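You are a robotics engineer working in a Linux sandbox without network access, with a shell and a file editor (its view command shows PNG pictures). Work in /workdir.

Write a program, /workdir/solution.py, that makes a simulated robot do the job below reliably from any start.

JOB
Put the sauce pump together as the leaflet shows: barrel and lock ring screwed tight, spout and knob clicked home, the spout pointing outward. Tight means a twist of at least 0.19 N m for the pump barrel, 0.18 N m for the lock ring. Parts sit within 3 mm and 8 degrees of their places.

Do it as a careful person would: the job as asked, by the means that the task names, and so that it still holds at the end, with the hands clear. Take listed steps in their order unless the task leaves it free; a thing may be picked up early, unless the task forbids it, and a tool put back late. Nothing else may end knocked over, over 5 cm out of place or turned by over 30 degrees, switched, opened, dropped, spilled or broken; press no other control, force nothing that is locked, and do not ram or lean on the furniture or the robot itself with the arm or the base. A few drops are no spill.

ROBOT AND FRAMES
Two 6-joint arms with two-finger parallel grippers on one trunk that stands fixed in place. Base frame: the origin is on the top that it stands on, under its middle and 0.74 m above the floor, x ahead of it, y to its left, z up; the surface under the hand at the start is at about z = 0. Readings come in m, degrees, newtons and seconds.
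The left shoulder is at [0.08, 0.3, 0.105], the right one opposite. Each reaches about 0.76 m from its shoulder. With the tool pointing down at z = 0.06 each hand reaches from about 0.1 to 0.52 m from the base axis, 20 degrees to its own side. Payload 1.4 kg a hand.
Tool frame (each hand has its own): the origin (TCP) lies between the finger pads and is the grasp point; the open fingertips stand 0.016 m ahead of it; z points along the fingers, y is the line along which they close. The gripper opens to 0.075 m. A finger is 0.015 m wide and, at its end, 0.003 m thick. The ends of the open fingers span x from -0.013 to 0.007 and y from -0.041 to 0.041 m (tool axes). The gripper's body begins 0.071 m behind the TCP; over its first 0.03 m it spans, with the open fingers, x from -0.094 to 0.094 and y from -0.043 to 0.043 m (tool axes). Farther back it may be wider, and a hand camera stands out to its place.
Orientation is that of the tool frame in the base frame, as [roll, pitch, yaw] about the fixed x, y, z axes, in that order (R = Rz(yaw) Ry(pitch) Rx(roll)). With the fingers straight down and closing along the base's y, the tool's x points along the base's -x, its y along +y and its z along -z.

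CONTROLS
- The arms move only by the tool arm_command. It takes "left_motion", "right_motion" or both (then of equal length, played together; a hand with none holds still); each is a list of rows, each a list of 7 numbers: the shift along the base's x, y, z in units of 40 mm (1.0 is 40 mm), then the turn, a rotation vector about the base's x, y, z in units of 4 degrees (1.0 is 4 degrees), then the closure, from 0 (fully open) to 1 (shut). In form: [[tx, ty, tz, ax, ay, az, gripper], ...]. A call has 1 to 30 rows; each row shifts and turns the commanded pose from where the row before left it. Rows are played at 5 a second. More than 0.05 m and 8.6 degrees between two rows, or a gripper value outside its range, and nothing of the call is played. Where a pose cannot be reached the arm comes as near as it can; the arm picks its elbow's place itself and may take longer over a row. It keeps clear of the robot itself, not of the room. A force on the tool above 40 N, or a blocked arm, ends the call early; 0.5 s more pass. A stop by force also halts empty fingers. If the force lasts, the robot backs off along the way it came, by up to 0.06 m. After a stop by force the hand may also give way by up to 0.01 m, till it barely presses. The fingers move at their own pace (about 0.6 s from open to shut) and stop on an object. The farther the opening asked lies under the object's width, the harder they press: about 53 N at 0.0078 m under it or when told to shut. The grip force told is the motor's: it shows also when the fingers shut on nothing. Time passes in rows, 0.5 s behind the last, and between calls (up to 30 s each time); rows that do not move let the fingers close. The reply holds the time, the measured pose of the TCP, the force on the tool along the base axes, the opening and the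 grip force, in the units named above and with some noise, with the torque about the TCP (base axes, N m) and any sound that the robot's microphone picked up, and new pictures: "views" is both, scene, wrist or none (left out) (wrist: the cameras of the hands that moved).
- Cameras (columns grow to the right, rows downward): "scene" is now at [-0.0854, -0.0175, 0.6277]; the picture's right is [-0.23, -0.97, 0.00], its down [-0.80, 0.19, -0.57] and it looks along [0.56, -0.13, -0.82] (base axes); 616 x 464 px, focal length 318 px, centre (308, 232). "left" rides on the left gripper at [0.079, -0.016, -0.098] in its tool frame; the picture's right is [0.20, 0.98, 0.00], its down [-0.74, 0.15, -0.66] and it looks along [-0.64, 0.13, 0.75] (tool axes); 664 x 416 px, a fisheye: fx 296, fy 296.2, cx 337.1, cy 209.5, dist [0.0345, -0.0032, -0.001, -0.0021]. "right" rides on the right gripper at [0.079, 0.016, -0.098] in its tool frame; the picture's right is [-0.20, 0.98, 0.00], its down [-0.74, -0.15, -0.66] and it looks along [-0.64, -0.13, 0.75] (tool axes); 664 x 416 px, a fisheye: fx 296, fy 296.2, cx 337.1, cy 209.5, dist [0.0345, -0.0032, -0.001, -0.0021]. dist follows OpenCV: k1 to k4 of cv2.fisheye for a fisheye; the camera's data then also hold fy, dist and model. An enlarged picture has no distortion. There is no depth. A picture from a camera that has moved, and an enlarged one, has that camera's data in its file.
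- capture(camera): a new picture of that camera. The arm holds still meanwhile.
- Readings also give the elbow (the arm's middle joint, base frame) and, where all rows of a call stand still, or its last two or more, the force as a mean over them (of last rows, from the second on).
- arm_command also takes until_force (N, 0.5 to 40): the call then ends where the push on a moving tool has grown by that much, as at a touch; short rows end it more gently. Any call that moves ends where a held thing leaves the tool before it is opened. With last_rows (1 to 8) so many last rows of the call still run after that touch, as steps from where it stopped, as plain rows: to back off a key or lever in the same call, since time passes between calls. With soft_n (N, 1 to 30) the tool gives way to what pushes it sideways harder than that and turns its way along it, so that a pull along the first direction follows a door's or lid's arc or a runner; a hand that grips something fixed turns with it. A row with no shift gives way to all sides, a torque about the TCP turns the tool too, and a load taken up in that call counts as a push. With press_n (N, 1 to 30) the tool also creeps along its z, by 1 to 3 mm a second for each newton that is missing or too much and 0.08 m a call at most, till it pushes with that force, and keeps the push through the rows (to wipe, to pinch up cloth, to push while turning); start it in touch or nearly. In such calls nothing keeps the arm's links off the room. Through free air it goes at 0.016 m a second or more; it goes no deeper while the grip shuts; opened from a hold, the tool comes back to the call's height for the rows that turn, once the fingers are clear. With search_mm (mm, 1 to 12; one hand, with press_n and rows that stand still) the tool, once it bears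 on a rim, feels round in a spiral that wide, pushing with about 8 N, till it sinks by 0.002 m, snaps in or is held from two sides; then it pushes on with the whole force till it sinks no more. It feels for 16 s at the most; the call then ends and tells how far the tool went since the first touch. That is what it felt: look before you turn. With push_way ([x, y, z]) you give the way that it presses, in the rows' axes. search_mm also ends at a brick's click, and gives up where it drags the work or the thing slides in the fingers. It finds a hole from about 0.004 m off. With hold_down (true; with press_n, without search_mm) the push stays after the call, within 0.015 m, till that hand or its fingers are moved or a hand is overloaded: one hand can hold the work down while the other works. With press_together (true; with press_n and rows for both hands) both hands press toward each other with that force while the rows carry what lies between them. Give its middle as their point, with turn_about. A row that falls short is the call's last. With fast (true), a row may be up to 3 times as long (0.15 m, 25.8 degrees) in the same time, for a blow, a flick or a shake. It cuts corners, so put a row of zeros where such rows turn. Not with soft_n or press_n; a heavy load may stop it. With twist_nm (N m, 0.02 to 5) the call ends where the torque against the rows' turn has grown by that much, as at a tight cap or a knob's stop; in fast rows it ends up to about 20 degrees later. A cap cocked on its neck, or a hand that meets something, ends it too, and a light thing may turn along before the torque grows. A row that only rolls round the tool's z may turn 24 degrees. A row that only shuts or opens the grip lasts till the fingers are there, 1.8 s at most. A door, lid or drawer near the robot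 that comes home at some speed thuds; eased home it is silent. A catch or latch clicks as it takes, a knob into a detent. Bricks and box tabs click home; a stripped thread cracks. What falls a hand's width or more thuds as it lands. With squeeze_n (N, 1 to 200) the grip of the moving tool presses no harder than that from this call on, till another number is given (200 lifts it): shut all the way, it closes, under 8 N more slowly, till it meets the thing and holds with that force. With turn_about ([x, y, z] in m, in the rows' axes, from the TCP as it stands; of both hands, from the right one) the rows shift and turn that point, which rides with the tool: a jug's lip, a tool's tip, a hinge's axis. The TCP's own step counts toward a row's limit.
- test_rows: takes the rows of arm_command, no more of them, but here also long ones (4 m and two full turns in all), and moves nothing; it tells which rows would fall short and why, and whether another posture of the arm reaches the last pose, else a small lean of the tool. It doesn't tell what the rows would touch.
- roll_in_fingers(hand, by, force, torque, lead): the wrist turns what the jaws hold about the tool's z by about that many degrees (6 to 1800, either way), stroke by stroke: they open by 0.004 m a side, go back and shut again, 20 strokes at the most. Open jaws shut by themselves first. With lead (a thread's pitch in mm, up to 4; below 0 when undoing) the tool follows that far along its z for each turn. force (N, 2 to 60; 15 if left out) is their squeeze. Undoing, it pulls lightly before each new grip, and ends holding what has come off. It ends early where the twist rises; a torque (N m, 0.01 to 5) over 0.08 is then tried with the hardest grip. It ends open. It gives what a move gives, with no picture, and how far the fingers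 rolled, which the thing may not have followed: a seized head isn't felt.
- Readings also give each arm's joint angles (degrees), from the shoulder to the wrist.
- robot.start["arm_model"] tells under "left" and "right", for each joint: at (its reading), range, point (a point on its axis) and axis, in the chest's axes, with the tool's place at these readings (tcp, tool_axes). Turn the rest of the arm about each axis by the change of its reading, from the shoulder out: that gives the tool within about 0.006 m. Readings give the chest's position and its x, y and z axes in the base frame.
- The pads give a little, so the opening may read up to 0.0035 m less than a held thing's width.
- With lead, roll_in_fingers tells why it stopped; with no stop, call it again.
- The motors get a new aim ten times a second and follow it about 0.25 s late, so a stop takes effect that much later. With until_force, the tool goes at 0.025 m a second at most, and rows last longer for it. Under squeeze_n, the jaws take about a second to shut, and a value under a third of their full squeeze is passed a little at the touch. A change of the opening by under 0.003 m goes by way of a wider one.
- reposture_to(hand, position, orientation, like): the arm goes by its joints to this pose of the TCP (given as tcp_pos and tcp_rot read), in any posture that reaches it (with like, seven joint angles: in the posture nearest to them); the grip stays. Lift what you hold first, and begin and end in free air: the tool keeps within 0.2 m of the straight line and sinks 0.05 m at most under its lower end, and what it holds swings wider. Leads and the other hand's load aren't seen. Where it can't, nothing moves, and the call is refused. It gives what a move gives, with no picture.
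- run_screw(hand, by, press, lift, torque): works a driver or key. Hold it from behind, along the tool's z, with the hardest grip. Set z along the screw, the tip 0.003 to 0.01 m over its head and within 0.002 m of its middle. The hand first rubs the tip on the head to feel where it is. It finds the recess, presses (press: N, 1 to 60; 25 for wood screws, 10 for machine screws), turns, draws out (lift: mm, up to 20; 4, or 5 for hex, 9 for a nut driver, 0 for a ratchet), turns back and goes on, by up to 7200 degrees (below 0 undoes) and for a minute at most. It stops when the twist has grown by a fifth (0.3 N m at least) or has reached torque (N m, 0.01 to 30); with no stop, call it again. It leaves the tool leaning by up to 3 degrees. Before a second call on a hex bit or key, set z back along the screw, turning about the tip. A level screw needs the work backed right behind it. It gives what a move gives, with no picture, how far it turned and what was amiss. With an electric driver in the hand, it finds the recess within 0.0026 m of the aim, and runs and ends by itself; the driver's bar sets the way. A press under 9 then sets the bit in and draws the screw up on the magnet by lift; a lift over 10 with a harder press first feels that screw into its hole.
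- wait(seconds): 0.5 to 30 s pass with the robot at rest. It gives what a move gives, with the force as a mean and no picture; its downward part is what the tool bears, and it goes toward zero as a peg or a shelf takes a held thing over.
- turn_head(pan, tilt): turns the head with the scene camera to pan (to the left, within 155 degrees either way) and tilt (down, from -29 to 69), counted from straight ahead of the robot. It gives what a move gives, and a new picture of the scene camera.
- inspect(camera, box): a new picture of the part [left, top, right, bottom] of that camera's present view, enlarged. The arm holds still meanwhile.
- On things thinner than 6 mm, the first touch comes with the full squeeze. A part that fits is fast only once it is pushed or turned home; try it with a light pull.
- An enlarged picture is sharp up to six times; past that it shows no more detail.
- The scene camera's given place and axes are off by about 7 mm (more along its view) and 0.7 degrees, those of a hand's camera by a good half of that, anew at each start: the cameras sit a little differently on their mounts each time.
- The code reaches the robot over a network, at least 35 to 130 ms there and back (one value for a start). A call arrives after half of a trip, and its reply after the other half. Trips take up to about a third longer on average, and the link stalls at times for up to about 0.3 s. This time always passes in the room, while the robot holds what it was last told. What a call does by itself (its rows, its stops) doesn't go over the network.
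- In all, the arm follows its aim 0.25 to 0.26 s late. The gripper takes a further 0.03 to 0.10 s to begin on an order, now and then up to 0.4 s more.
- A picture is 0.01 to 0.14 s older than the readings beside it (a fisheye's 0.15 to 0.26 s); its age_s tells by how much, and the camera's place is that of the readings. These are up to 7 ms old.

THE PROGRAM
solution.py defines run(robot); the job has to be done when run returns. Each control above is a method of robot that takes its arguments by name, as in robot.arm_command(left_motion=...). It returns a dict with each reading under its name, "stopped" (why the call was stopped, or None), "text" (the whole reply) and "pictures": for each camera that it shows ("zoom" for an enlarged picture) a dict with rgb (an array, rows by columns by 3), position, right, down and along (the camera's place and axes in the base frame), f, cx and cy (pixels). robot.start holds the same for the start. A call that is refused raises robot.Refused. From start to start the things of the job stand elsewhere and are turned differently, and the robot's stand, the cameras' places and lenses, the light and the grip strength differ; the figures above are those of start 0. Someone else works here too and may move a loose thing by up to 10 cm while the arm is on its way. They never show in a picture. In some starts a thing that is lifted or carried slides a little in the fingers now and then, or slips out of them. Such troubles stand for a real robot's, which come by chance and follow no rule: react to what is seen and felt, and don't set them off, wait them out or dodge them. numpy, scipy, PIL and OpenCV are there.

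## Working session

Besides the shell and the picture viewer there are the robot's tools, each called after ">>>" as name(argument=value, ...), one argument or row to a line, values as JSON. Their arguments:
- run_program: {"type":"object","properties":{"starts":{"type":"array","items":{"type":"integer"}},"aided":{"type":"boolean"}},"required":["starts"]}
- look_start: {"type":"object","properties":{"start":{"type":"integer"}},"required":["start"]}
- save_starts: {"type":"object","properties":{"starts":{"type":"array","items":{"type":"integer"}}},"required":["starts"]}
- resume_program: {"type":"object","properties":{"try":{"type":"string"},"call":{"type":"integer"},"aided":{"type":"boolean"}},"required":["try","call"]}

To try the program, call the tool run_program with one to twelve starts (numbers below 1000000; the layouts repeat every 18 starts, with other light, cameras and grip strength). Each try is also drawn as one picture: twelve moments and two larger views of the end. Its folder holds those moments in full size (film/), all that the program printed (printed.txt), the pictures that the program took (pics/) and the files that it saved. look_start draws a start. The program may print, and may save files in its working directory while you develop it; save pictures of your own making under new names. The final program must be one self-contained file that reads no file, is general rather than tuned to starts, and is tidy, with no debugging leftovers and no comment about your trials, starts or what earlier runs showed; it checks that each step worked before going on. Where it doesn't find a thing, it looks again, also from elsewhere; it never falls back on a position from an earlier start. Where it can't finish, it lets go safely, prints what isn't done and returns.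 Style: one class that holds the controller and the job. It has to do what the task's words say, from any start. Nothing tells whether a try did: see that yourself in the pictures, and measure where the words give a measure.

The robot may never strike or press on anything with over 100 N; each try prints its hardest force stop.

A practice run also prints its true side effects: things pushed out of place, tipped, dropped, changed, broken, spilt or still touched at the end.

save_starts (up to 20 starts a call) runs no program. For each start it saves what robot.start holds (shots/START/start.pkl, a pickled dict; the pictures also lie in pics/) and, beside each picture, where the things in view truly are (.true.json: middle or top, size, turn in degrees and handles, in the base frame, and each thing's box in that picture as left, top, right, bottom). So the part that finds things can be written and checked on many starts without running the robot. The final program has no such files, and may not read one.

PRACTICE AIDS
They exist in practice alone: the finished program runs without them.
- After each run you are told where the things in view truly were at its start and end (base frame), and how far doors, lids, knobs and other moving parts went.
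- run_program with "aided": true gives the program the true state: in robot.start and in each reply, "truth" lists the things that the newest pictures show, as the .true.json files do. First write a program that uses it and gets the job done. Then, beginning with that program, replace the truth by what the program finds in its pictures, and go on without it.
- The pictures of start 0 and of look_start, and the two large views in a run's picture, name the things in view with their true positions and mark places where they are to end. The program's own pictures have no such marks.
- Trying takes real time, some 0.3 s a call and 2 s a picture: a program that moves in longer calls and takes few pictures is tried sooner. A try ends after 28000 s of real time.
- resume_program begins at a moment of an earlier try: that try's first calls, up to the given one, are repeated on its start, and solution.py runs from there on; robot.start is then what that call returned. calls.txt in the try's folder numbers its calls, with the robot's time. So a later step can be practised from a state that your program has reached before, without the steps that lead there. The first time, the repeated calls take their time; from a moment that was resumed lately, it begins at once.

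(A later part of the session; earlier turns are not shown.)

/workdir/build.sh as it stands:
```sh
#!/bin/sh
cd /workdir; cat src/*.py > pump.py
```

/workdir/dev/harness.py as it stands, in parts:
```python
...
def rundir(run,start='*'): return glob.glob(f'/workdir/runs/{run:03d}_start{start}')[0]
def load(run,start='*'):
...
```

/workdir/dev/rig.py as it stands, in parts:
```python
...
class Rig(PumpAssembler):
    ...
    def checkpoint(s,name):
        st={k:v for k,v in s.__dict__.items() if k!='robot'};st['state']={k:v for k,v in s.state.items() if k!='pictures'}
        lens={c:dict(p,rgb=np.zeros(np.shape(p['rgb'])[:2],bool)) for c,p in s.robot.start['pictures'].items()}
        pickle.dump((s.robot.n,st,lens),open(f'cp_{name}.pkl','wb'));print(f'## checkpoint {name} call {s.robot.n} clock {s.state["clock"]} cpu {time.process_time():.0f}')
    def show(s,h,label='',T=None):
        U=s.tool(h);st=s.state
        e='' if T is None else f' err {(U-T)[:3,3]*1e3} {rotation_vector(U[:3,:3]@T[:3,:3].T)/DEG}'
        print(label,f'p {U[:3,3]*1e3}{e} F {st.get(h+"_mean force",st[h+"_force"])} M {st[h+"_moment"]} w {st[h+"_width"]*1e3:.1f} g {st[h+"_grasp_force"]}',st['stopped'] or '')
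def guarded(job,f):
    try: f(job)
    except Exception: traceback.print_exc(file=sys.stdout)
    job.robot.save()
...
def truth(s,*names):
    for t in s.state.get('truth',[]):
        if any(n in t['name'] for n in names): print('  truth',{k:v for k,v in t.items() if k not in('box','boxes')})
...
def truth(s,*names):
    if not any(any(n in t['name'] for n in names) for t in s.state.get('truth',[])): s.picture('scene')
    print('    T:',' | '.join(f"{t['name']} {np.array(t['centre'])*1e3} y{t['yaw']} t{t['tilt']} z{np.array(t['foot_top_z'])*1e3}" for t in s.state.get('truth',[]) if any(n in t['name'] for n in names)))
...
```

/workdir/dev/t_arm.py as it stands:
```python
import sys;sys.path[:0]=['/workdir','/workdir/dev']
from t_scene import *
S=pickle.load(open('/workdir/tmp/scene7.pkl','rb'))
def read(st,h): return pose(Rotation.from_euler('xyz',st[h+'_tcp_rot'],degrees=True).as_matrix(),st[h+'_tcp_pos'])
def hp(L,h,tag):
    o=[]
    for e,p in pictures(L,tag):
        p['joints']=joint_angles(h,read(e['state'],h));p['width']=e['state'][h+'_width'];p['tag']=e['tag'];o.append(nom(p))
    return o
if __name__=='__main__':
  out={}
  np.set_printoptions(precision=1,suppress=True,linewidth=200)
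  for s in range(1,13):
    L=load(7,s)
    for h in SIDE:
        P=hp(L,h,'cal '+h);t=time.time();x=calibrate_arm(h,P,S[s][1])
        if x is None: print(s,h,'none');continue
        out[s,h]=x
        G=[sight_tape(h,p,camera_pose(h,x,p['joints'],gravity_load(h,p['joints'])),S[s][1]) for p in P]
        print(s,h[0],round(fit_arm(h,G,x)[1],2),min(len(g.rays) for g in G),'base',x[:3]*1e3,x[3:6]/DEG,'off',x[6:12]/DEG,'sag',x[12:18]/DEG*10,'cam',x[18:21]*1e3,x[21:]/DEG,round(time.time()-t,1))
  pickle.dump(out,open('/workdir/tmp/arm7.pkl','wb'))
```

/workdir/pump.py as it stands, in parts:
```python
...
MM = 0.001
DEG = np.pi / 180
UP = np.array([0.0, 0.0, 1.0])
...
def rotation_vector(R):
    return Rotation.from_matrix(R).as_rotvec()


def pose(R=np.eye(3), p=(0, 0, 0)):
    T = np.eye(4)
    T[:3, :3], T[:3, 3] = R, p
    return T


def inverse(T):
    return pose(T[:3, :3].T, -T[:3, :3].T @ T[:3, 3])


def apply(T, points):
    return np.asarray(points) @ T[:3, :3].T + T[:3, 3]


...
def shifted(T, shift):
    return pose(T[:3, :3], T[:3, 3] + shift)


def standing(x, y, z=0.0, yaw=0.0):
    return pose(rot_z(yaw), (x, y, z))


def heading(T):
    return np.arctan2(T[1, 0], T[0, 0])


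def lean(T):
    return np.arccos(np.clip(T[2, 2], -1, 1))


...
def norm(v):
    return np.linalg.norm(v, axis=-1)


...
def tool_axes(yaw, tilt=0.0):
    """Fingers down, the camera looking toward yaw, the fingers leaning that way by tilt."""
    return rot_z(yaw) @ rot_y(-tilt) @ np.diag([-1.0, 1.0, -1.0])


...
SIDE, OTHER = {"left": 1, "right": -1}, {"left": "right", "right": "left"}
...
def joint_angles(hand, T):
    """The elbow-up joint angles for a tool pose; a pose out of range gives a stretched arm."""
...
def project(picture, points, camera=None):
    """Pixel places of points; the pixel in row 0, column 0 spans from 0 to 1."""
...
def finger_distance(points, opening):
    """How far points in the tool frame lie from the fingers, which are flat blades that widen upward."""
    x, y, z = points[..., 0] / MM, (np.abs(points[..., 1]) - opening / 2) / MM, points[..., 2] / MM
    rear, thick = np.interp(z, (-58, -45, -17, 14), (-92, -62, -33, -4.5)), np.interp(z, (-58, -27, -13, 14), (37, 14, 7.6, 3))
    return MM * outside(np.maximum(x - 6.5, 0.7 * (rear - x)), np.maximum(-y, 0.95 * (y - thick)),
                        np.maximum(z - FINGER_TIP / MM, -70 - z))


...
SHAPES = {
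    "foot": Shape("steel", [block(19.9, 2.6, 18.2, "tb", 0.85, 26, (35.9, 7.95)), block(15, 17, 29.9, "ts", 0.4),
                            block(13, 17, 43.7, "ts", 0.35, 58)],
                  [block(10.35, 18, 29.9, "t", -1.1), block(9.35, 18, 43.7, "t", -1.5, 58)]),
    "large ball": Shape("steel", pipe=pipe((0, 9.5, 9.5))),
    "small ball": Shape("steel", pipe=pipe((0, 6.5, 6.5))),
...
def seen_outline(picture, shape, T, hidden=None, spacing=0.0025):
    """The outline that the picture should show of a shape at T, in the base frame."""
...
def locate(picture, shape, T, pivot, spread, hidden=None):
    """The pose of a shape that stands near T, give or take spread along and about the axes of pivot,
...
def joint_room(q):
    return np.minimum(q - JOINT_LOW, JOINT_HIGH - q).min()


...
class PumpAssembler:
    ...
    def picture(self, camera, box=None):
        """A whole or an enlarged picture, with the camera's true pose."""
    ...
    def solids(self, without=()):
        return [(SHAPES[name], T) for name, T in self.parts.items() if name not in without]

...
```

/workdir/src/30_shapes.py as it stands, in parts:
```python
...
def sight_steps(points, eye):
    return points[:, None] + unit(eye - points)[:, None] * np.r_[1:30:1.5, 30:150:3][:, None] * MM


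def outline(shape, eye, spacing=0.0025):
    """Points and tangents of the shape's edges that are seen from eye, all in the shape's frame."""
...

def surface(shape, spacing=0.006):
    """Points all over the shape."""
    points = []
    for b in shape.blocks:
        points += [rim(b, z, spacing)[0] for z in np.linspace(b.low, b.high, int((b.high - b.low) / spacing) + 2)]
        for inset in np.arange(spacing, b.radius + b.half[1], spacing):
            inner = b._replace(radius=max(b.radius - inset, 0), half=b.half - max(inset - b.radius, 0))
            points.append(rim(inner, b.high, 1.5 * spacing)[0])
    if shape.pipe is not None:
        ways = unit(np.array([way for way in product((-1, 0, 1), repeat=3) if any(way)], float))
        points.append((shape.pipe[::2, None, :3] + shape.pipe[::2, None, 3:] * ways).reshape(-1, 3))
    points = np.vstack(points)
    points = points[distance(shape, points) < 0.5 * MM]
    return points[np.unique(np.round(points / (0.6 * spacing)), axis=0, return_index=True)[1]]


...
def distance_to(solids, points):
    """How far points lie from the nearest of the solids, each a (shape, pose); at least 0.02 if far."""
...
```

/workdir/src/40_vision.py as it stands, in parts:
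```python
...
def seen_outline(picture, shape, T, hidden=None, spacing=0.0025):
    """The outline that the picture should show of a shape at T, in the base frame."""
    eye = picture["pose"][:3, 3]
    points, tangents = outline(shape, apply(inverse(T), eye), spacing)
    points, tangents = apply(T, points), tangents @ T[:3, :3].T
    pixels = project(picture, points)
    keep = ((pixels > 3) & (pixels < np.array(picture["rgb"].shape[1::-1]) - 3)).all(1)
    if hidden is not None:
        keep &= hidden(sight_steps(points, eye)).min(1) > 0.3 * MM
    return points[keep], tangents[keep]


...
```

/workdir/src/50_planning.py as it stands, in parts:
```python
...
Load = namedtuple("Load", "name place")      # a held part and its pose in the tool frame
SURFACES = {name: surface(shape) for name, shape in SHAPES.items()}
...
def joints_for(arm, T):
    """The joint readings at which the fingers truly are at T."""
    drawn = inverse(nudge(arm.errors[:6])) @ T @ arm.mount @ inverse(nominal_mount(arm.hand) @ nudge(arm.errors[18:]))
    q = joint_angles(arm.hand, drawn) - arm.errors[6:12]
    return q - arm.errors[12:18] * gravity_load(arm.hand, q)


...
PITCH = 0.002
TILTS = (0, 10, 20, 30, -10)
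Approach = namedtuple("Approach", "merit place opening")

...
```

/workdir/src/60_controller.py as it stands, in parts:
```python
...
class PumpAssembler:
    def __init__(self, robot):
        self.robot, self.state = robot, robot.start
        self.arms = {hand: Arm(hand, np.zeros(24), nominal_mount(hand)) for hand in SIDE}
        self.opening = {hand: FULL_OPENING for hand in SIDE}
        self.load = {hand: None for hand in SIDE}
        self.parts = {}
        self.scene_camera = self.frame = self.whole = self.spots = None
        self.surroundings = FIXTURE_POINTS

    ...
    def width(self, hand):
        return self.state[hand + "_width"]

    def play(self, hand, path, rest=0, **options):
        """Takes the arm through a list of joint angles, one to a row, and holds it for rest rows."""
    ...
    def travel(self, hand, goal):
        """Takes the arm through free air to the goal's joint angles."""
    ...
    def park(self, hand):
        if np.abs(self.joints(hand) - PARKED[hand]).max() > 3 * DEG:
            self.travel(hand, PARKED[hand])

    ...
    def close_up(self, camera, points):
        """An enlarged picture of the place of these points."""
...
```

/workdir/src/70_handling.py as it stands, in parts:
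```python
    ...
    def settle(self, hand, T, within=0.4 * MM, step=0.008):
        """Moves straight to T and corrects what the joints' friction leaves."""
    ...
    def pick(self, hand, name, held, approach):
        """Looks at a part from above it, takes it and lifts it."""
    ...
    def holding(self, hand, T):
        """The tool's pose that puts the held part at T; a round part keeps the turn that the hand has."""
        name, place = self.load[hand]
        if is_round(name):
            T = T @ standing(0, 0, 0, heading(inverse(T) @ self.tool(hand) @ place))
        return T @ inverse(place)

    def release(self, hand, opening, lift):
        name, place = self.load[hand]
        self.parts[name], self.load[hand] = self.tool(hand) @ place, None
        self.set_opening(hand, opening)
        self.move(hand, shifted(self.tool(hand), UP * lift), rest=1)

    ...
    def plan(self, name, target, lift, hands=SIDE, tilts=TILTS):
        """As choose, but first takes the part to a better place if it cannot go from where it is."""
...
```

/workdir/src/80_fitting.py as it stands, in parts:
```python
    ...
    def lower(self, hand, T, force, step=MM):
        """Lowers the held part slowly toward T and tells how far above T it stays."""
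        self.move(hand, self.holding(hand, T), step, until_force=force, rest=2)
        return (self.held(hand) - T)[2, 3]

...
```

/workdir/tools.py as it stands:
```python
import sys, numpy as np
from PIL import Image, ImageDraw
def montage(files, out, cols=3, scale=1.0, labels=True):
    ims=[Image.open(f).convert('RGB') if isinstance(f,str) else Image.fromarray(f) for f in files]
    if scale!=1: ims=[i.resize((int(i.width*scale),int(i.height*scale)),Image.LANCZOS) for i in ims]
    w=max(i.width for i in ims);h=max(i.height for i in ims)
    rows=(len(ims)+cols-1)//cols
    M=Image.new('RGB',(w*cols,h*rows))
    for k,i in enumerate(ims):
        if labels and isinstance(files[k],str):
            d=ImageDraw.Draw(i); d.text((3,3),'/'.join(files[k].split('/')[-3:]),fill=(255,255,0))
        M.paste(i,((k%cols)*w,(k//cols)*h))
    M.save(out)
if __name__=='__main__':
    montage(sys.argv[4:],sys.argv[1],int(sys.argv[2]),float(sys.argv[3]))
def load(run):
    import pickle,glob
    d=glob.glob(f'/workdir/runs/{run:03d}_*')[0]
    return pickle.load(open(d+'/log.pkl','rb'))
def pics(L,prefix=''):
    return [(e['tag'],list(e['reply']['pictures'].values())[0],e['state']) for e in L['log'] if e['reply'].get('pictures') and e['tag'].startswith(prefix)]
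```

```bash
cd /workdir && cat src/70_handling.py src/80_fitting.py dev/rig.py dev/harness.py solution.py; cat dev/t_find.py
```

```text
    def measure(self, camera, name, T, spread, pivot=None, points=None):
        """The pose of a part near T and its fit_score, from an enlarged picture."""
        picture = self.close_up(camera, apply(T, SURFACES[name]) if points is None else points)
        return self.fit(picture, name, T, spread, pivot)

    def fit(self, picture, name, T, spread, pivot=None):
        hands = [(inverse(self.tool(hand)), self.width(hand), hand) for hand in SIDE]
        solids = self.solids(without=[name]) + [(SHAPES[load.name], self.tool(hand) @ load.place)
                                                for hand, load in self.load.items() if load and load.name != name]

        def hidden(points):
            fingers = [finger_distance(apply(back, points), width) - MM for back, width, _ in hands]
            return np.minimum.reduce(fingers + [distance_to(solids, points)])

        return locate(picture, SHAPES[name], T, T if pivot is None else pivot, np.array(spread, float), hidden)

    # ------------------------------------------------------------ taking and placing

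    def settle(self, hand, T, within=0.4 * MM, step=0.008):
        """Moves straight to T and corrects what the joints' friction leaves."""
        for _ in range(6):
            stopped = self.move(hand, T, step)["stopped"]
            if stopped:
                raise Trouble(f"the {hand} arm was stopped: {stopped}")
            miss = (self.tool(hand) - T)[:3, 3]
            if norm(miss * (1, 1, 0.6)) < within:
                break

    def pick_lift(self, name):
        return top(name) - GRIPS[name].low * MM + 0.015

    def choose(self, name, source, target, lift, hands=SIDE, tilts=TILTS):
        """The hand, the grasp and the two approaches by which a part is best taken from source to target."""
        options, obstacles = [], self.obstacles(without=[name])
        for hand, turn, tilt in product(hands, GRIPS[name].turns, tilts):
            arm, held = self.arms[hand], grasp(name, turn, tilt)
            put = best_approach(arm, name, turned_copies(name, target), held, lift, obstacles)
            take = put and best_approach(arm, name, turned_copies(name, source), held, self.pick_lift(name), obstacles)
            if take:
                options.append((take.merit + put.merit - abs(tilt) / 40, hand, held, take, put))
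        return max(options, key=lambda option: option[0])[1:] if options else None

    def pick(self, hand, name, held, approach):
        """Looks at a part from above it, takes it and lifts it."""
        grip, lift = GRIPS[name], self.pick_lift(name)
        self.park(OTHER[hand])
        self.set_opening(hand, approach.opening)
        self.travel(hand, joints_for(self.arms[hand], shifted(approach.place @ held, UP * lift)))
        spread = standing_spread(SHAPES[name], 1.5 * MM, 1.5 * DEG)
        T, score = self.measure(hand, name, self.parts[name], spread)
        if score < 0.3:
            raise Trouble(f"the {name} is not where it was")
        T = pose(approach.place[:3, :3], T[:3, 3]) if is_round(name) else T
        self.settle(hand, shifted(T @ held, UP * lift), MM)
        self.settle(hand, T @ held, 0.6 * MM)
        self.set_opening(hand, 0, squeeze_n=grip.force)
        self.play(hand, [], rest=2)
        if not -5 * MM < self.width(hand) - grip.width * MM < 3 * MM:
            raise Trouble(f"the fingers missed the {name}")
        place = inverse(self.tool(hand)) @ T
        self.load[hand] = Load(name, shifted(place, (0, -apply(place, (grip.x * MM, 0, grip.low * MM))[1], 0)))
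        del self.parts[name]
        self.move(hand, shifted(self.tool(hand), UP * lift), rest=1)
        self.measure_load(hand)

    def measure_load(self, hand):
        """Sees how the part sits in the fingers."""
        (name, place), tool = self.load[hand], self.tool(hand)
        pivot = tool @ pose(p=(0, 0, 0.008))
        T, score = self.measure(hand, name, tool @ place, (MM, 0.3 * MM, MM, 0.5 * DEG, 2 * DEG, 0.5 * DEG), pivot)
        self.load[hand] = Load(name, inverse(tool) @ T)
        return score

    def holding(self, hand, T):
        """The tool's pose that puts the held part at T; a round part keeps the turn that the hand has."""
        name, place = self.load[hand]
        if is_round(name):
            T = T @ standing(0, 0, 0, heading(inverse(T) @ self.tool(hand) @ place))
        return T @ inverse(place)

    def release(self, hand, opening, lift):
        name, place = self.load[hand]
        self.parts[name], self.load[hand] = self.tool(hand) @ place, None
        self.set_opening(hand, opening)
        self.move(hand, shifted(self.tool(hand), UP * lift), rest=1)

    def free_places(self, name, near):
        """Standing poses with room round the part, those nearest to a point first."""
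        others = self.obstacles(without=[name])
        others, body = cKDTree(others[others[:, 2] < 0.2, :2]), SURFACES[name][::5]
        grid = np.array(list(product(np.arange(0.12, 0.46, 0.03), np.arange(-0.36, 0.37, 0.03))))
        for spot in grid[np.argsort(norm(grid - near))]:
            for yaw in range(0, 360, 360 if is_round(name) else 45):
                T = standing(*spot, 0, yaw * DEG)
                if others.query(apply(T, body)[:, :2])[0].min() > 0.025:
                    yield T

    def carry(self, name, target):
        """Takes a part to another place on the bench."""
        hand, held, take, put = self.choose(name, self.parts[name], target, self.pick_lift(name))
        self.pick(hand, name, held, take)
        self.travel(hand, joints_for(self.arms[hand], shifted(put.place, UP * 0.025) @ inverse(self.load[hand].place)))
        self.measure_load(hand)
        self.settle(hand, self.holding(hand, shifted(put.place, UP * 3 * MM)), MM)
        self.move(hand, self.holding(hand, shifted(put.place, -UP * MM)), MM)
        self.release(hand, put.opening, self.pick_lift(name))
        self.parts[name] = self.measure(hand, name, target, standing_spread(SHAPES[name], 2 * MM, 2 * DEG))[0]

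    def plan(self, name, target, lift, hands=SIDE, tilts=TILTS):
        """As choose, but first takes the part to a better place if it cannot go from where it is."""
        source = self.parts[name]
        if self.choose(name, source, target, lift, hands, tilts) is None:
            for place in self.free_places(name, (source[:2, 3] + target[:2, 3]) / 2):
                if self.choose(name, source, place, self.pick_lift(name)) and self.choose(name, place, target, lift, hands, tilts):
                    self.carry(name, place)
                    break
        return self.choose(name, self.parts[name], target, lift, hands, tilts)

    # ------------------------------------------------------------ fitting and screwing

    def push(self, hand):
        return self.state.get(hand + "_mean force", self.state[hand + "_force"])[2]

    def press(self, hand, force):
        """Bears down with about this force; the push stays until the hand moves or opens."""
        for _ in range(5):
            missing = force - self.push(hand)
            if missing < 1.5 or self.move(hand, shifted(self.tool(hand), -UP * missing / 2500), MM, rest=2)["stopped"]:
                break

    def held(self, hand):
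        return self.tool(hand) @ self.load[hand].place

    def lower(self, hand, T, force, step=MM):
        """Lowers the held part slowly toward T and tells how far above T it stays."""
        self.move(hand, self.holding(hand, T), step, until_force=force, rest=2)
        return (self.held(hand) - T)[2, 3]

    def turn(self, hand, axis, angle, sink=0.0, step=6 * DEG, **options):
        """Turns the hand about the upright line through axis, sinking on the way; tells how far it turned."""
        start, count = self.tool(hand), int(abs(angle) / step) + 1
        about = standing(*axis[:2])
        path = [joints_for(self.arms[hand], about @ standing(0, 0, -sink * share, angle * share) @ inverse(about) @ start)
                for share in np.arange(1, count + 1) / count]
        self.play(hand, path, rest=2, **options)
        return wrapped(heading(self.tool(hand)) - heading(start) - angle / 2) + angle / 2

    def sweep(self, hand, name, T):
        """The longest range of turns through which the hand can screw the part at T: its start and its length."""
        arm, obstacles, opening = self.arms[hand], self.obstacles(without=[name]), GRIPS[name].width * MM + 0.01
        free = []
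        for turn in range(0, 360, 10):
            tool = standing(*T[:3, 3]) @ grasp(name, turn, 0)
            q = joints_for(arm, tool)
            free.append(joint_room(q) > 8 * DEG and hand_clearance(hand, tool, opening, obstacles) > 5 * MM
                        and arm_clearance(hand, q, obstacles) > 0.012)
        lengths = [next((k for k in range(19) if not free[(first - k) % 36]), 19) - 1 for first in range(36)]
        first = int(np.argmax(lengths))
        return first * 10, lengths[first] * 10 * DEG

    def screw(self, hand, name):
        """Screws the held part down, stroke by stroke, and tightens it."""
        grip, T = GRIPS[name], self.held(hand)
        first, length = self.sweep(hand, name, T)
        angle, total = (heading(self.tool(hand)) - heading(tool_axes(first * DEG)) + length + DEG) % (2 * np.pi), 0
        for stroke in range(16):
            self.press(hand, 7)
            turned = -self.turn(hand, T[:3, 3], -angle, PITCH * angle / (2 * np.pi), twist_nm=0.15)
            total += turned
            self.show(hand,f'stroke {stroke} {turned/DEG:.0f} of {angle/DEG:.0f} total {total/DEG:.0f}')
            tight = self.state["stopped"]
            self.set_opening(hand, grip.width * MM + 0.01)
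            self.load[hand], T = None, shifted(T, -UP * PITCH * turned / (2 * np.pi))
            self.turn(hand, T[:3, 3], (heading(tool_axes(first * DEG)) - heading(self.tool(hand)) + 20 * DEG) % (2 * np.pi) - 20 * DEG, step=8 * DEG)
            T = self.parts[name] = self.measure(hand, name, standing(*T[:3, 3]), (MM, MM, 0.5 * MM, 0, 0, 0))[0]
            self.settle(hand, T @ grasp(name, first, 0))
            self.set_opening(hand, 0, squeeze_n=grip.force)
            self.play(hand, [], rest=2)
            angle = length
            if tight:
                break
        self.press(hand, 27)
        self.show(hand,'pressed')
        turned = self.turn(hand, T[:3, 3], -45 * DEG, step=2 * DEG, twist_nm=0.38)
        self.show(hand,f'tightened {turned/DEG:.0f}')
        self.set_opening(hand, grip.width * MM + 0.01)
        self.move(hand, shifted(self.tool(hand), UP * self.pick_lift(name)), rest=1)

    def bring(self, name, entry, seat, hands=SIDE, tilts=TILTS, target=None):
        lift = (entry - seat)[2, 3] + 0.02
        hand, held, take, put = self.plan(name, seat, lift, hands, tilts)
        print(name, hand, 'tilt', np.round(lean(held)/DEG), 'merit', np.round([take.merit, put.merit], 2))
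        self.pick(hand, name, held, take)
        self.travel(hand, joints_for(self.arms[hand], shifted(put.place, UP * lift) @ inverse(self.load[hand].place)))
        self.settle(hand, self.holding(hand, shifted(entry, UP * 0.012)), MM)
        self.measure_load(hand)
        return hand, put
"""dev only: logging, checkpoints and resuming"""
import sys,os,time,glob,pickle,traceback
sys.path[:0]=['/workdir','/workdir/dev']
from pump import *
from harness import Logged,rundir
np.set_printoptions(precision=2,suppress=True,linewidth=220)
class Rig(PumpAssembler):
    def __init__(s,robot,resume=None):
        s.robot=Logged(robot);PumpAssembler.__init__(s,s.robot)
        if resume:
            d=rundir(resume[0],resume[2] if len(resume)>2 else '*')
            n,state,lens=pickle.load(open(f'{d}/cp_{resume[1]}.pkl','rb'))
            s.__dict__.update(state);s.robot.n=n
            drift=max(norm(np.array(robot.start[h+'_tcp_pos'])-s.state[h+'_tcp_pos']) for h in SIDE) if 'clock' in robot.start else -1
            if 'clock' in robot.start: s.state=robot.start
            s.robot.start=dict(robot.start,pictures=lens);print('resumed at',n,'drift',drift)
    def checkpoint(s,name):
        st={k:v for k,v in s.__dict__.items() if k!='robot'};st['state']={k:v for k,v in s.state.items() if k!='pictures'}
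        lens={c:dict(p,rgb=np.zeros(np.shape(p['rgb'])[:2],bool)) for c,p in s.robot.start['pictures'].items()}
        pickle.dump((s.robot.n,st,lens),open(f'cp_{name}.pkl','wb'));print(f'## checkpoint {name} call {s.robot.n} clock {s.state["clock"]} cpu {time.process_time():.0f}')
    def show(s,h,label='',T=None):
        U=s.tool(h);st=s.state
        e='' if T is None else f' err {(U-T)[:3,3]*1e3} {rotation_vector(U[:3,:3]@T[:3,:3].T)/DEG}'
        print(label,f'p {U[:3,3]*1e3}{e} F {st.get(h+"_mean force",st[h+"_force"])} M {st[h+"_moment"]} w {st[h+"_width"]*1e3:.1f} g {st[h+"_grasp_force"]}',st['stopped'] or '')
def guarded(job,f):
    try: f(job)
    except Exception: traceback.print_exc(file=sys.stdout)
    job.robot.save()
def overlay(p,shape,T,T0=None,size=420,label=''):
    eye=p['pose'][:3,3];u=project(p,apply(T,outline(shape,apply(inverse(T),eye))[0]))
    h,w=p['rgb'].shape[:2];v=u.clip(0,[w,h]);c=(v.max(0)+v.min(0))/2;k=max(np.ptp(v,axis=0).max()*0.62,20)
    a=size/2/k;M=np.array([[a,0,size/2-(c[0]-.5)*a-.5],[0,a,size/2-(c[1]-.5)*a-.5]])
    im=cv2.warpAffine(p['rgb'],M,(size,size),flags=cv2.INTER_CUBIC).clip(0,255).astype(np.uint8)
    for v in (u-c)*a+size/2-.5: cv2.circle(im,tuple(int(x*16) for x in v),14,(0,255,255),-1,cv2.LINE_AA,4)
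    cv2.putText(im,label,(3,14),0,.45,(255,255,0),1,cv2.LINE_AA)
    return im
def _fit(s,picture,name,T,spread,pivot=None):
    U,sc=PumpAssembler.fit(s,picture,name,T,spread,pivot)
    d=(U-T)[:3,3]*1e3;w=rotation_vector(U[:3,:3]@T[:3,:3].T)/DEG
    if s.verbose: print(f'  [{s.robot.n}] fit {name} {sc:.2f} at {U[:3,3]*1e3} d {d} w {w}')
    cv2.imwrite(f'fit_{s.robot.n:04d}_{name.replace(" ","_")}.jpg',overlay(picture,SHAPES[name],U,label=f'{s.robot.n} {name} {sc:.2f}')[...,::-1])
    return U,sc
Rig.fit=_fit;Rig.verbose=True
def truth(s,*names):
    for t in s.state.get('truth',[]):
        if any(n in t['name'] for n in names): print('  truth',{k:v for k,v in t.items() if k not in('box','boxes')})
Rig.truth=truth
def truth(s,*names):
    if not any(any(n in t['name'] for n in names) for t in s.state.get('truth',[])): s.picture('scene')
    print('    T:',' | '.join(f"{t['name']} {np.array(t['centre'])*1e3} y{t['yaw']} t{t['tilt']} z{np.array(t['foot_top_z'])*1e3}" for t in s.state.get('truth',[]) if any(n in t['name'] for n in names)))
Rig.truth=truth
def look(s,*names):
    F=s.parts['foot'];s.close_up('scene',apply(F,[(x,y,z) for x in(-.04,.11) for y in(-.04,.04) for z in(0,.18)]));s.truth(*names)
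Rig.look=look
"""dev only: logs calls (without pixels) so that runs can be studied offline"""
import os, pickle, json, glob, numpy as np
class Logged:
    def __init__(s,robot,first=0):
        s._r=robot;s.start=robot.start;s.Refused=robot.Refused;s.log=[];s.n=first;s.tag='';s.extra={}
    def __getattr__(s,name):
        f=getattr(s._r,name)
        def g(**k):
            s.n+=1
            r=f(**k)
            e={a:b for a,b in r.items() if a!='pictures'}
            e['pictures']={c:{a:b for a,b in p.items() if a!='rgb'} for c,p in r.get('pictures',{}).items()}
            s.log.append(dict(n=s.n,name=name,args=k,tag=s.tag,reply=e))
            return r
        return g
    def save(s):
        pickle.dump(dict(log=s.log,extra=s.extra,start={a:b for a,b in s.start.items() if a!='pictures'}),open('log.pkl','wb'))
def rundir(run,start='*'): return glob.glob(f'/workdir/runs/{run:03d}_start{start}')[0]
def load(run,start='*'):
    L=pickle.load(open(rundir(run,start)+'/log.pkl','rb'));L['dir']=rundir(run,start);state=L['start']
    for e in L['log']:
        if 'clock' in e['reply']: state=e['reply']
        e['state']=state
    fs=sorted((f for f in glob.glob(L['dir']+'/pics/*.png') if not os.path.basename(f).startswith('000_')),key=lambda f:int(os.path.basename(f).split('_')[0]))
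    es=[e for e in L['log'] if e['reply']['pictures']]
    if len(fs)!=len(es): print('picture count differs',len(fs),len(es))
    for e,f in zip(es[::-1],fs[::-1]): e['file']=f
    return L
def picture(L,e):
    from PIL import Image
    (c,p),=e['reply']['pictures'].items();p=dict(p)
    p['rgb']=np.array(Image.open(e['file']).convert('RGB')).astype(np.float32)
    return p
def pictures(L,prefix=''):
    return [(e,picture(L,e)) for e in L['log'] if e['reply']['pictures'] and e['tag'].startswith(prefix)]
import sys; sys.path.insert(0,'/workdir/dev')
from rig import *
def go(j):
    h='right';P=j.parts['ring'];j.play(h,[],rest=1)
    def m(): j.fit(j.close_up(h,apply(P,SURFACES['ring']*(1.8,1.8,1))),'ring',P,(5*MM,5*MM,0,0,0,0));print(j.joints(h)/DEG)
    m();j.call('wait',seconds=2);m()
    T=j.tool(h)
    for d in ((0,0,.02),(0,0,0),(-.02,0,0),(0,0,0),(0,.02,0),(0,0,0),(0,-.02,0),(0,0,0)):
        j.move(h,shifted(T,d),rest=1);m()
def run(robot): guarded(Rig(robot,(13,'cal')),go)
import sys;sys.path[:0]=['/workdir','/workdir/dev']
from t_dims import *
OFF.update(foot=-.026,stand=-.0265,spout=-.0275);TRUE['second collar']='portion collar'
def scene(s):
    L=LL[s];whole=pictures(L,'scene')[0][1];whole['pose']=S[s][0];tiles=[p for e,p in pictures(L,'tile')]
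    return whole,mosaic(whole,tiles)
def truths(s,name):
    return [standing(*t['centre'][:2],0,t['yaw']*DEG)@standing(OFF.get(name,0),0) for t in [e for e in LL[s]['log'] if e['tag']=='scene'][0]['reply']['truth'] if t['name']==TRUE[name]]
ORDER=['lid','stand','spout','barrel','foot','plunger','gasket','knob','ring','collar','second collar','spring','large ball','small ball']
if __name__=='__main__':
  for s in map(int,sys.argv[1:]):
    t0=time.time();w,p=scene(s);fr=S[s][1];solids=[];out=[];W={}
    walls=leaflet_walls(w,fr)
    spots=bench_spots(fr,walls)
    for name in ORDER:
        sh=SHAPES[name];tr=truths(s,name)
        if name=='spout':
            T=W['stand']@pose(rot_y(2*DEG),(-.001,0,.004));T,sc=locate(p,sh,T,T,np.array([.7e-3,.7e-3,3e-4,.01,.01,.1]),lambda q:distance_to(solids,q))
        else: T,sc=find_standing(p,sh,spots,solids)
        if T is None: out.append(name[:7]+':none');continue
        e=min([norm((T-U)[:2,3]) for U in tr]+[9]);solids.append((sh,T));W[name]=T

        out.append(f"{name[:7]}:{sc:.2f}"+('' if e<.0012 else f'({e*1e3:.1f})' if e<.01 or 0 else f" ??{T[:2,3].round(3)}" if not tr or 'ball' in name and 0 else f' WRONG{T[:2,3].round(3)}{tr[0][:2,3].round(3)}'))
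    print(s,' '.join(out),round(time.time()-t0),flush=True)
    im=p['rgb'].clip(0,255).astype(np.uint8)
    for u in np.vstack([project(p,walls)]+[project(p,seen_outline(p,SHAPES[n],T)[0]) for n,T in W.items()]): cv2.circle(im,(int(u[0]),int(u[1])),2,(0,255,255),-1)
    cv2.imwrite(f'/workdir/tmp/m{s}.png',im[...,::-1])
    pickle.dump((W,walls,fr),open(f'/workdir/tmp/world{s}.pkl','wb'))
```

```bash
cd /workdir && cat dev/t_dims.py | head -30; (python3 dev/t_find.py 1 2 3 4 5 6 > tmp/f1.txt 2>&1 & python3 dev/t_find.py 7 8 9 10 11 12 > tmp/f2.txt 2>&1; wait); cat tmp/f1.txt tmp/f2.txt
```

```text
import sys;sys.path[:0]=['/workdir','/workdir/dev']
from t_arm import *
from tools import montage
TRUE={'foot':'valve foot','large ball':'large ball','small ball':'small ball','barrel':'pump barrel','spring':'return spring','plunger':'plunger','gasket':'lid gasket','lid':'pump lid','ring':'lock ring','collar':'portion collar','knob':'plunger knob','stand':'spout tube','spout':'spout tube'}
OFF={'foot':-0.030,'lid':-0.025,'stand':-0.026,'spout':-0.026}
LL={s:load(7,s) for s in range(1,13)}
def data(name,starts=range(1,13)):
    for s in starts:
        L=LL[s];trs=[t for t in [e for e in L['log'] if e['tag']=='scene'][0]['reply']['truth'] if t['name']==TRUE[name]]
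        es=[e for e in L['log'] if e['tag']=='S '+TRUE[name] and e['reply']['pictures']]
        for tr,e in zip(trs,es):
            p=picture(L,e);p['pose']=S[s][0]
            yield s,p,standing(*tr['centre'][:2],0,tr['yaw']*DEG)@standing(OFF.get(name,0),0),tr
def draw(p,shape,T,size=450,mark=True):
    P,_=outline(shape,apply(inverse(T),p['pose'][:3,3]));u=project(p,apply(T,P));c=(u.max(0)+u.min(0))/2;k=np.ptp(u,axis=0).max()*0.62
    a=size/2/k;M=np.array([[a,0,size/2-(c[0]-.5)*a-.5],[0,a,size/2-(c[1]-.5)*a-.5]])
    im=cv2.warpAffine(p['rgb'],M,(size,size),flags=cv2.INTER_CUBIC).clip(0,255).astype(np.uint8)
    if mark:
      for v in (u-c)*a+size/2-.5: cv2.circle(im,tuple(int(x*16) for x in v),14,(0,255,255),-1,cv2.LINE_AA,4)
    return im
if __name__=='__main__':
    ims=[]
    for name in SHAPES:
        if name=='small ball':continue
        s,p,T,tr=next(data(name,[4,5]));ims.append(draw(p,SHAPES[name],T))
        if name=='stand':print(tr)
    montage(ims,'/workdir/tmp/a.png',4,1)
1 lid:0.88 stand:0.78(1.8) spout:0.72(1.5) barrel:0.61 foot:0.73 plunger:0.79 gasket:0.93 knob:0.78 ring:0.52 collar:0.89 second :0.87 spring:0.43 large b:0.72 small b:0.77 ??[ 0.203 -0.133] 26
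2 lid:0.90 stand:0.80 spout:0.76 barrel:0.63 foot:0.69 plunger:0.77 gasket:0.93 knob:0.73 ring:0.56 collar:0.88 second :0.86 spring:0.49(1.7) large b:0.61 small b:0.74 26
3 lid:0.88 stand:0.79 spout:0.71 barrel:0.67 foot:0.70 plunger:0.75 gasket:0.92 knob:0.76 ring:0.53 collar:0.89 second :0.84 spring:0.51 large b:0.57 small b:0.81 26
4 lid:0.87 stand:0.77 spout:0.66 barrel:0.65 foot:0.65 plunger:0.79 gasket:0.94 knob:0.77 ring:0.55 collar:0.88 second :0.86 spring:0.43(1.7) large b:0.67 small b:0.80 24
5 lid:0.86 stand:0.79 spout:0.62 barrel:0.64 foot:0.61 plunger:0.73 gasket:0.95 knob:0.75 ring:0.59 collar:0.92 second :0.83 spring:0.37(2.1) large b:0.88 small b:0.31 WRONG[ 0.05  -0.404][0.336 0.17 ] 26
6 lid:0.90 stand:0.80 spout:0.63 barrel:0.67 foot:0.68 plunger:0.72 gasket:0.95 knob:0.78 ring:0.57 collar:0.86 second :0.86 spring:0.40(3.9) large b:0.83 small b:0.73 28
7 lid:0.91 stand:0.71 spout:0.68 barrel:0.73 foot:0.62 plunger:0.78 gasket:0.91 knob:0.84 ring:0.55 collar:0.85 second :0.82 spring:0.45(1.7) large b:0.73 small b:0.66(3.1) 29
8 lid:0.89 stand:0.81 spout:0.72 barrel:0.72 foot:0.57 plunger:0.74 gasket:0.94 knob:0.78 ring:0.59 collar:0.93 second :0.81 spring:0.49 large b:0.67 small b:0.87 ??[0.227 0.103] 26
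9 lid:0.86 stand:0.77(1.9) spout:0.55(1.4) barrel:0.68 foot:0.63 plunger:0.74 gasket:0.92 knob:0.73 ring:0.54 collar:0.90 second :0.88 spring:0.50(2.2) large b:0.70 small b:0.73 ??[ 0.123 -0.026] 27
10 lid:0.88 stand:0.77 spout:0.75 barrel:0.65 foot:0.73 plunger:0.68 gasket:0.93 knob:0.75 ring:0.54 collar:0.86 second :0.82 spring:0.44 large b:0.60 small b:0.84 25
11 lid:0.88 stand:0.75 spout:0.74 barrel:0.70 foot:0.70 plunger:0.72 gasket:0.94 knob:0.74 ring:0.56 collar:0.88 second :0.87 spring:0.44(1.9) large b:0.94 small b:0.86 ??[ 0.129 -0.091] 27
12 lid:0.91 stand:0.79(1.2) spout:0.66 barrel:0.70 foot:0.66 plunger:0.68 gasket:0.94 knob:0.83 ring:0.58 collar:0.86 second :0.82 spring:0.50 large b:0.95 small b:0.98 ??[ 0.206 -0.024] 27
```

View /workdir/start0/pics/000_scene.png

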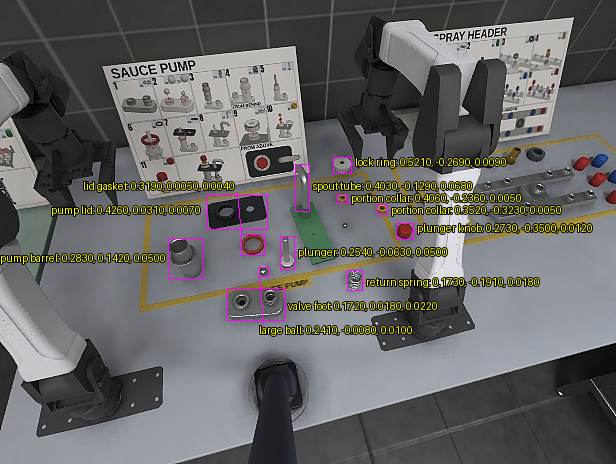

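```bash
cd /workdir && python3 - <<'E'
import re
p='src/30_shapes.py';s=open(p).read()
s=s.replace('''def surface(shape, spacing=0.006):''','''def joint_outline(solids, eye, spacing=0.0025):
    """As outline, for several (shape, pose) that hide each other."""
    lines = []
    for k, (shape, T) in enumerate(solids):
        points, tangents = outline(shape, apply(inverse(T), eye), spacing)
        points, tangents = apply(T, points), tangents @ T[:3, :3].T
        seen = distance_to(solids[:k] + solids[k + 1:], sight_steps(points, eye)).min(1) > 0.1 * MM
        lines.append((points[seen], tangents[seen]))
    return tuple(np.vstack(column) for column in zip(*lines))


def surface(shape, spacing=0.006):''')
open(p,'w').write(s)
p='src/40_vision.py';s=open(p).read()
s=s.replace('''    """The outline that the picture should show of a shape at T, in the base frame."""
    eye = picture["pose"][:3, 3]
    points, tangents = outline(shape, apply(inverse(T), eye), spacing)''','''    """The outline that the picture should show of a shape, or a list of solids, at T, in the base frame."""
    eye = picture["pose"][:3, 3]
    points, tangents = (outline if isinstance(shape, Shape) else joint_outline)(shape, apply(inverse(T), eye), spacing)''')
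open(p,'w').write(s)
E
python3 - <<'E'
import sys;sys.path[:0]=['/workdir','/workdir/dev']
from rig import *
n,st,lens=pickle.load(open(rundir(20)+'/cp_gasket.pkl','rb'))
print(n,st.keys())
for k,T in st['parts'].items(): print(k,T[:3,3]*1e3,round(heading(T)/DEG,1),round(lean(T)/DEG,1))
arms=st['arms']
for site in ((.17,-.02),(.2,0),(.25,0),(.3,0),(.25,.06)):
  for h in SIDE:
    out=[]
    for tilt in (0,5,10,15,20):
        best=0
        for z in np.arange(.12,.3,.005):
            if max(joint_room(joint_angles(h,pose(tool_axes(y*DEG,tilt*DEG),(*site,z)))) for y in range(0,360,10))>3*DEG: best=z
        out.append(round(best,3))
    print(site,h,out)
E
```

```text
421 dict_keys(['state', 'arms', 'opening', 'load', 'parts', 'scene_camera', 'frame', 'whole', 'spots', 'surroundings', 'G', 'verbose'])
lid [425.51  55.64  -0.  ] -89.0 0.0
stand [ 375.53 -132.43    0.  ] 5.7 0.0
spout [ 374.55 -132.18    3.98] 5.3 2.2
knob [ 272.91 -349.55   -0.  ] -0.0 0.0
ring [ 520.5  -269.14   -0.  ] 0.0 0.0
collar [ 405.61 -235.56   -0.  ] -0.0 0.0
second collar [ 351.55 -323.45    0.  ] -0.0 0.0
foot [157.78  -9.27   0.  ] 79.5 0.0
barrel [157.78  -9.27  18.  ] 79.5 0.0
spring [157.78  -9.27  29.  ] 79.5 0.0
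plunger [157.1 -12.5  67.1] 79.3 0.4
gasket [156.84 -10.21  88.17] -70.3 0.4
(0.17, -0.02) left [np.float64(0.16), np.float64(0.165), np.float64(0.19), np.float64(0.215), np.float64(0.24)]
(0.17, -0.02) right [np.float64(0.165), np.float64(0.175), np.float64(0.2), np.float64(0.225), np.float64(0.245)]
(0.2, 0) left [np.float64(0.16), np.float64(0.17), np.float64(0.195), np.float64(0.215), np.float64(0.24)]
(0.2, 0) right [np.float64(0.16), np.float64(0.17), np.float64(0.195), np.float64(0.215), np.float64(0.24)]
(0.25, 0) left [np.float64(0.155), np.float64(0.16), np.float64(0.185), np.float64(0.21), np.float64(0.235)]
(0.25, 0) right [np.float64(0.155), np.float64(0.16), np.float64(0.185), np.float64(0.21), np.float64(0.235)]
(0.3, 0) left [np.float64(0.145), np.float64(0.14), np.float64(0.17), np.float64(0.2), np.float64(0.225)]
(0.3, 0) right [np.float64(0.145), np.float64(0.14), np.float64(0.17), np.float64(0.2), np.float64(0.225)]
(0.25, 0.06) left [np.float64(0.165), np.float64(0.175), np.float64(0.2), np.float64(0.22), np.float64(0.245)]
(0.25, 0.06) right [np.float64(0.135), np.float64(0.125), np.float64(0.155), np.float64(0.185), np.float64(0.215)]
```

```bash
cd /workdir && python3 - <<'E'
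p='src/70_handling.py';s=open(p).read()
a=s.index('    def fit(self');b=s.index('    # ------------------------------------------------------------ taking and placing')
s=s[:a]+'''    def hiding(self, without):
        """Tells how far points lie from all that may hide the named parts."""
        hands = [(inverse(self.tool(hand)), self.width(hand)) for hand in SIDE]
        solids = self.solids(without) + [(SHAPES[load.name], self.held(hand))
                                         for hand, load in self.load.items() if load and load.name not in without]

        def hidden(points):
            fingers = [finger_distance(apply(back, points), width) - MM for back, width in hands]
            return np.minimum.reduce(fingers + [distance_to(solids, points)])

        return hidden

    def fit(self, picture, name, T, spread, pivot=None):
        return locate(picture, SHAPES[name], T, T if pivot is None else pivot, np.array(spread, float), self.hiding([name]))

    def pump_points(self):
        return np.vstack([apply(self.parts[name], SURFACES[name]) for name in self.fitted])

    def place_pump(self, T):
        self.parts.update({name: T @ seat for name, seat in self.fitted.items()})

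    def fit_pump(self, picture, focus, spread):
        """Sees where the pump, as far as it is built, stands; focus is the point that matters most."""
        solids = [(SHAPES[name], seat) for name, seat in self.fitted.items() if name not in INNER_PARTS]
        T, score = locate(picture, solids, self.parts["foot"], pose(p=focus), np.array(spread, float), self.hiding(self.fitted))
        self.place_pump(T)
        return score

'''+s[b:]
a=s.index('    def measure_load(self');b=s.index('    def holding(self')
s=s[:a]+'''    def held(self, hand):
        return self.tool(hand) @ self.load[hand].place

    def measure_load(self, hand, picture=None):
        """Sees how the part sits in the fingers."""
        name, tool = self.load[hand].name, self.tool(hand)
        picture = picture or self.close_up(hand, apply(self.held(hand), SURFACES[name]))
        spread = (MM, 0.3 * MM, MM, 0.5 * DEG, 2 * DEG, 0.5 * DEG)
        T, score = self.fit(picture, name, self.held(hand), spread, tool @ pose(p=(0, 0, 0.008)))
        self.load[hand] = Load(name, inverse(tool) @ T)
        return score

'''+s[b:]
s=s.replace("take.merit + put.merit - abs(tilt) / 40","take.merit + put.merit - abs(tilt) / 20")
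open(p,'w').write(s)
p='src/50_planning.py';s=open(p).read()
s=s.replace('''TILTS = (0, 10, 20, 30, -10)
''','''# Where a part goes, in the foot's frame (mm): at x, with its underside at the height of its seat. It has to be
# in line at the height of its entry, and it comes sideways at a height that clears the pump.
Seat = namedtuple("Seat", "x height entry clear")
SEATS = {"large ball": Seat(0, 12, 29.5, 30), "small ball": Seat(58, 14, 44.5, 45), "barrel": Seat(0, 18, 30, 30),
         "spring": Seat(0, 30, 118, 118), "plunger": Seat(0, 66, 118, 118), "gasket": Seat(0, 86, 118, 165),
         "lid": Seat(0, 94, 118, 165), "spout": Seat(58, 30, 44, 97), "ring": Seat(0, 107, 150, 165),
         "collar": Seat(0, 126, 165, 165), "second collar": Seat(0, 136, 165, 165), "knob": Seat(0, 150, 165, 165)}
INNER_PARTS = ("large ball", "small ball", "spring")
TILTS = (0, 10, 15, 20, 30, -10)
''')
open(p,'w').write(s)
p='src/60_controller.py';s=open(p).read()
s=s.replace("        self.parts = {}\n","        self.parts, self.fitted = {}, {}\n")
open(p,'w').write(s)
p='src/80_fitting.py';s=open(p).read()
s=s.replace('''    def held(self, hand):
        return self.tool(hand) @ self.load[hand].place

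''','')
a=s.index('    def bring(self')
s=s[:a]+'''    def at_seat(self, name, height):
        """The pose of a part in line with its seat, at this height in mm."""
        return self.parts["foot"] @ standing(SEATS[name].x * MM, 0, height * MM)

    def bring(self, name, hands=SIDE, tilts=TILTS):
        """Takes a part and holds it over its seat."""
        seat = SEATS[name]
        lift = (seat.clear - seat.height + 10) * MM
        hand, held, take, put = self.plan(name, self.at_seat(name, seat.height), lift, hands, tilts)
        print(name, hand, 'tilt', np.round(180-lean(held)/DEG), 'merit', np.round([take.merit, put.merit], 2))
        self.pick(hand, name, held, take)
        self.travel(hand, joints_for(self.arms[hand], shifted(put.place, UP * lift) @ inverse(self.load[hand].place)))
        return hand, put

    def sight(self, hand, focus):
        """Sees the held part and the pump in one picture."""
        self.play(hand, [], rest=2)
        points = self.pump_points()
        points = np.vstack([points[norm(points - focus) < 0.07], apply(self.held(hand), SURFACES[self.load[hand].name])])
        picture = self.close_up(hand, points)
        self.measure_load(hand, picture)
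        return self.fit_pump(picture, focus, (MM, MM, 0.7 * MM, 0.2 * DEG, 0.2 * DEG, 0.7 * DEG))

    def align(self, hand, goal):
        """Takes the held part to the pose that goal() gives, till the hand camera shows it there."""
        for _ in range(4):
            self.settle(hand, self.holding(hand, goal()))
            self.sight(hand, goal()[:3, 3])
            print('   miss',(self.held(hand) - goal())[:3, 3]*1e3, lean(inverse(goal())@self.held(hand))/DEG)
            if norm((self.held(hand) - goal())[:2, 3]) < 0.5 * MM:
                break
'''
open(p,'w').write(s)
p='dev/rig.py';s=open(p).read()
s+='''
def _fit_pump(s,picture,focus,spread):
    T=s.parts['foot'];sc=PumpAssembler.fit_pump(s,picture,focus,spread);U=s.parts['foot']
    d=(apply(U@inverse(T),focus)-focus)*1e3;w=rotation_vector(U[:3,:3]@T[:3,:3].T)/DEG
    if s.verbose: print(f'  [{s.robot.n}] pump {sc:.2f} at {U[:3,3]*1e3} d {d} w {w}')
    im=picture['rgb'].clip(0,255).astype(np.uint8)[...,::-1].copy();im=cv2.resize(im,None,fx=1.5,fy=1.5,interpolation=cv2.INTER_CUBIC)
    solids=[(SHAPES[n],seat) for n,seat in s.fitted.items() if n not in INNER_PARTS]
    for v in project(picture,seen_outline(picture,solids,U,s.hiding(s.fitted))[0])*1.5-.5: cv2.circle(im,tuple(int(x*16) for x in v),16,(255,255,0),-1,cv2.LINE_AA,4)
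    for h,l in s.load.items():
        if l:
            for v in project(picture,seen_outline(picture,SHAPES[l.name],s.held(h),s.hiding([l.name]))[0])*1.5-.5: cv2.circle(im,tuple(int(x*16) for x in v),16,(0,255,0),-1,cv2.LINE_AA,4)
    cv2.putText(im,f'{s.robot.n} {sc:.2f}',(3,18),0,.6,(0,255,255),1,cv2.LINE_AA);cv2.imwrite(f'pump_{s.robot.n:04d}.jpg',im)
    return sc
Rig.fit_pump=_fit_pump
'''
open(p,'w').write(s)
E
sh build.sh; cat > solution.py <<'E'
import sys; sys.path.insert(0,'/workdir/dev')
from rig import *
def scene(j):
    for h in SIDE: j.park(h)
    F=j.parts['foot'];j.place_pump(standing(*F[:2,3],0,heading(F)))
    p=j.close_up('scene',j.pump_points());j.fit_pump(p,j.parts['foot'][:3,3],(3*MM,3*MM,0,0,0,3*DEG));return p
def go(j):
    j.fitted={'foot':np.eye(4),**{n:standing(0,0,SEATS[n].height*MM) for n in ('barrel','spring','plunger','gasket')}}
    j.play('left',[],rest=1);j.play('right',[],rest=1)
    p=scene(j);j.truth('foot','barrel','plunger','gasket')
    T=j.parts['plunger'];T,sc=j.fit(p,'plunger',T,(.3*MM,.3*MM,.3*MM,2*DEG,2*DEG,0));j.fitted['plunger']=inverse(j.parts['foot'])@T
    n='lid';h,put=j.bring(n);j.show(h,'over')
    j.sight(h,j.at_seat(n,118)[:3,3])
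    j.checkpoint('overlid')
    j.align(h,lambda:j.at_seat(n,121));j.show(h,'aligned')
    left=j.lower(h,j.at_seat(n,92),6);j.show(h,f'left {left*1e3:.1f}')
    j.sight(h,j.at_seat(n,100)[:3,3]);print(inverse(j.parts['foot'])@j.held(h))
    if left<6*MM:
        j.release(h,put.opening,.07);j.fitted[n]=standing(0,0,.094);scene(j);j.truth('foot','barrel','plunger','gasket','lid')
        j.checkpoint('lid')
def run(robot): guarded(Rig(robot,(20,'gasket')),go)
E
python3 -c "import solution"
```

```text
(no output)
```

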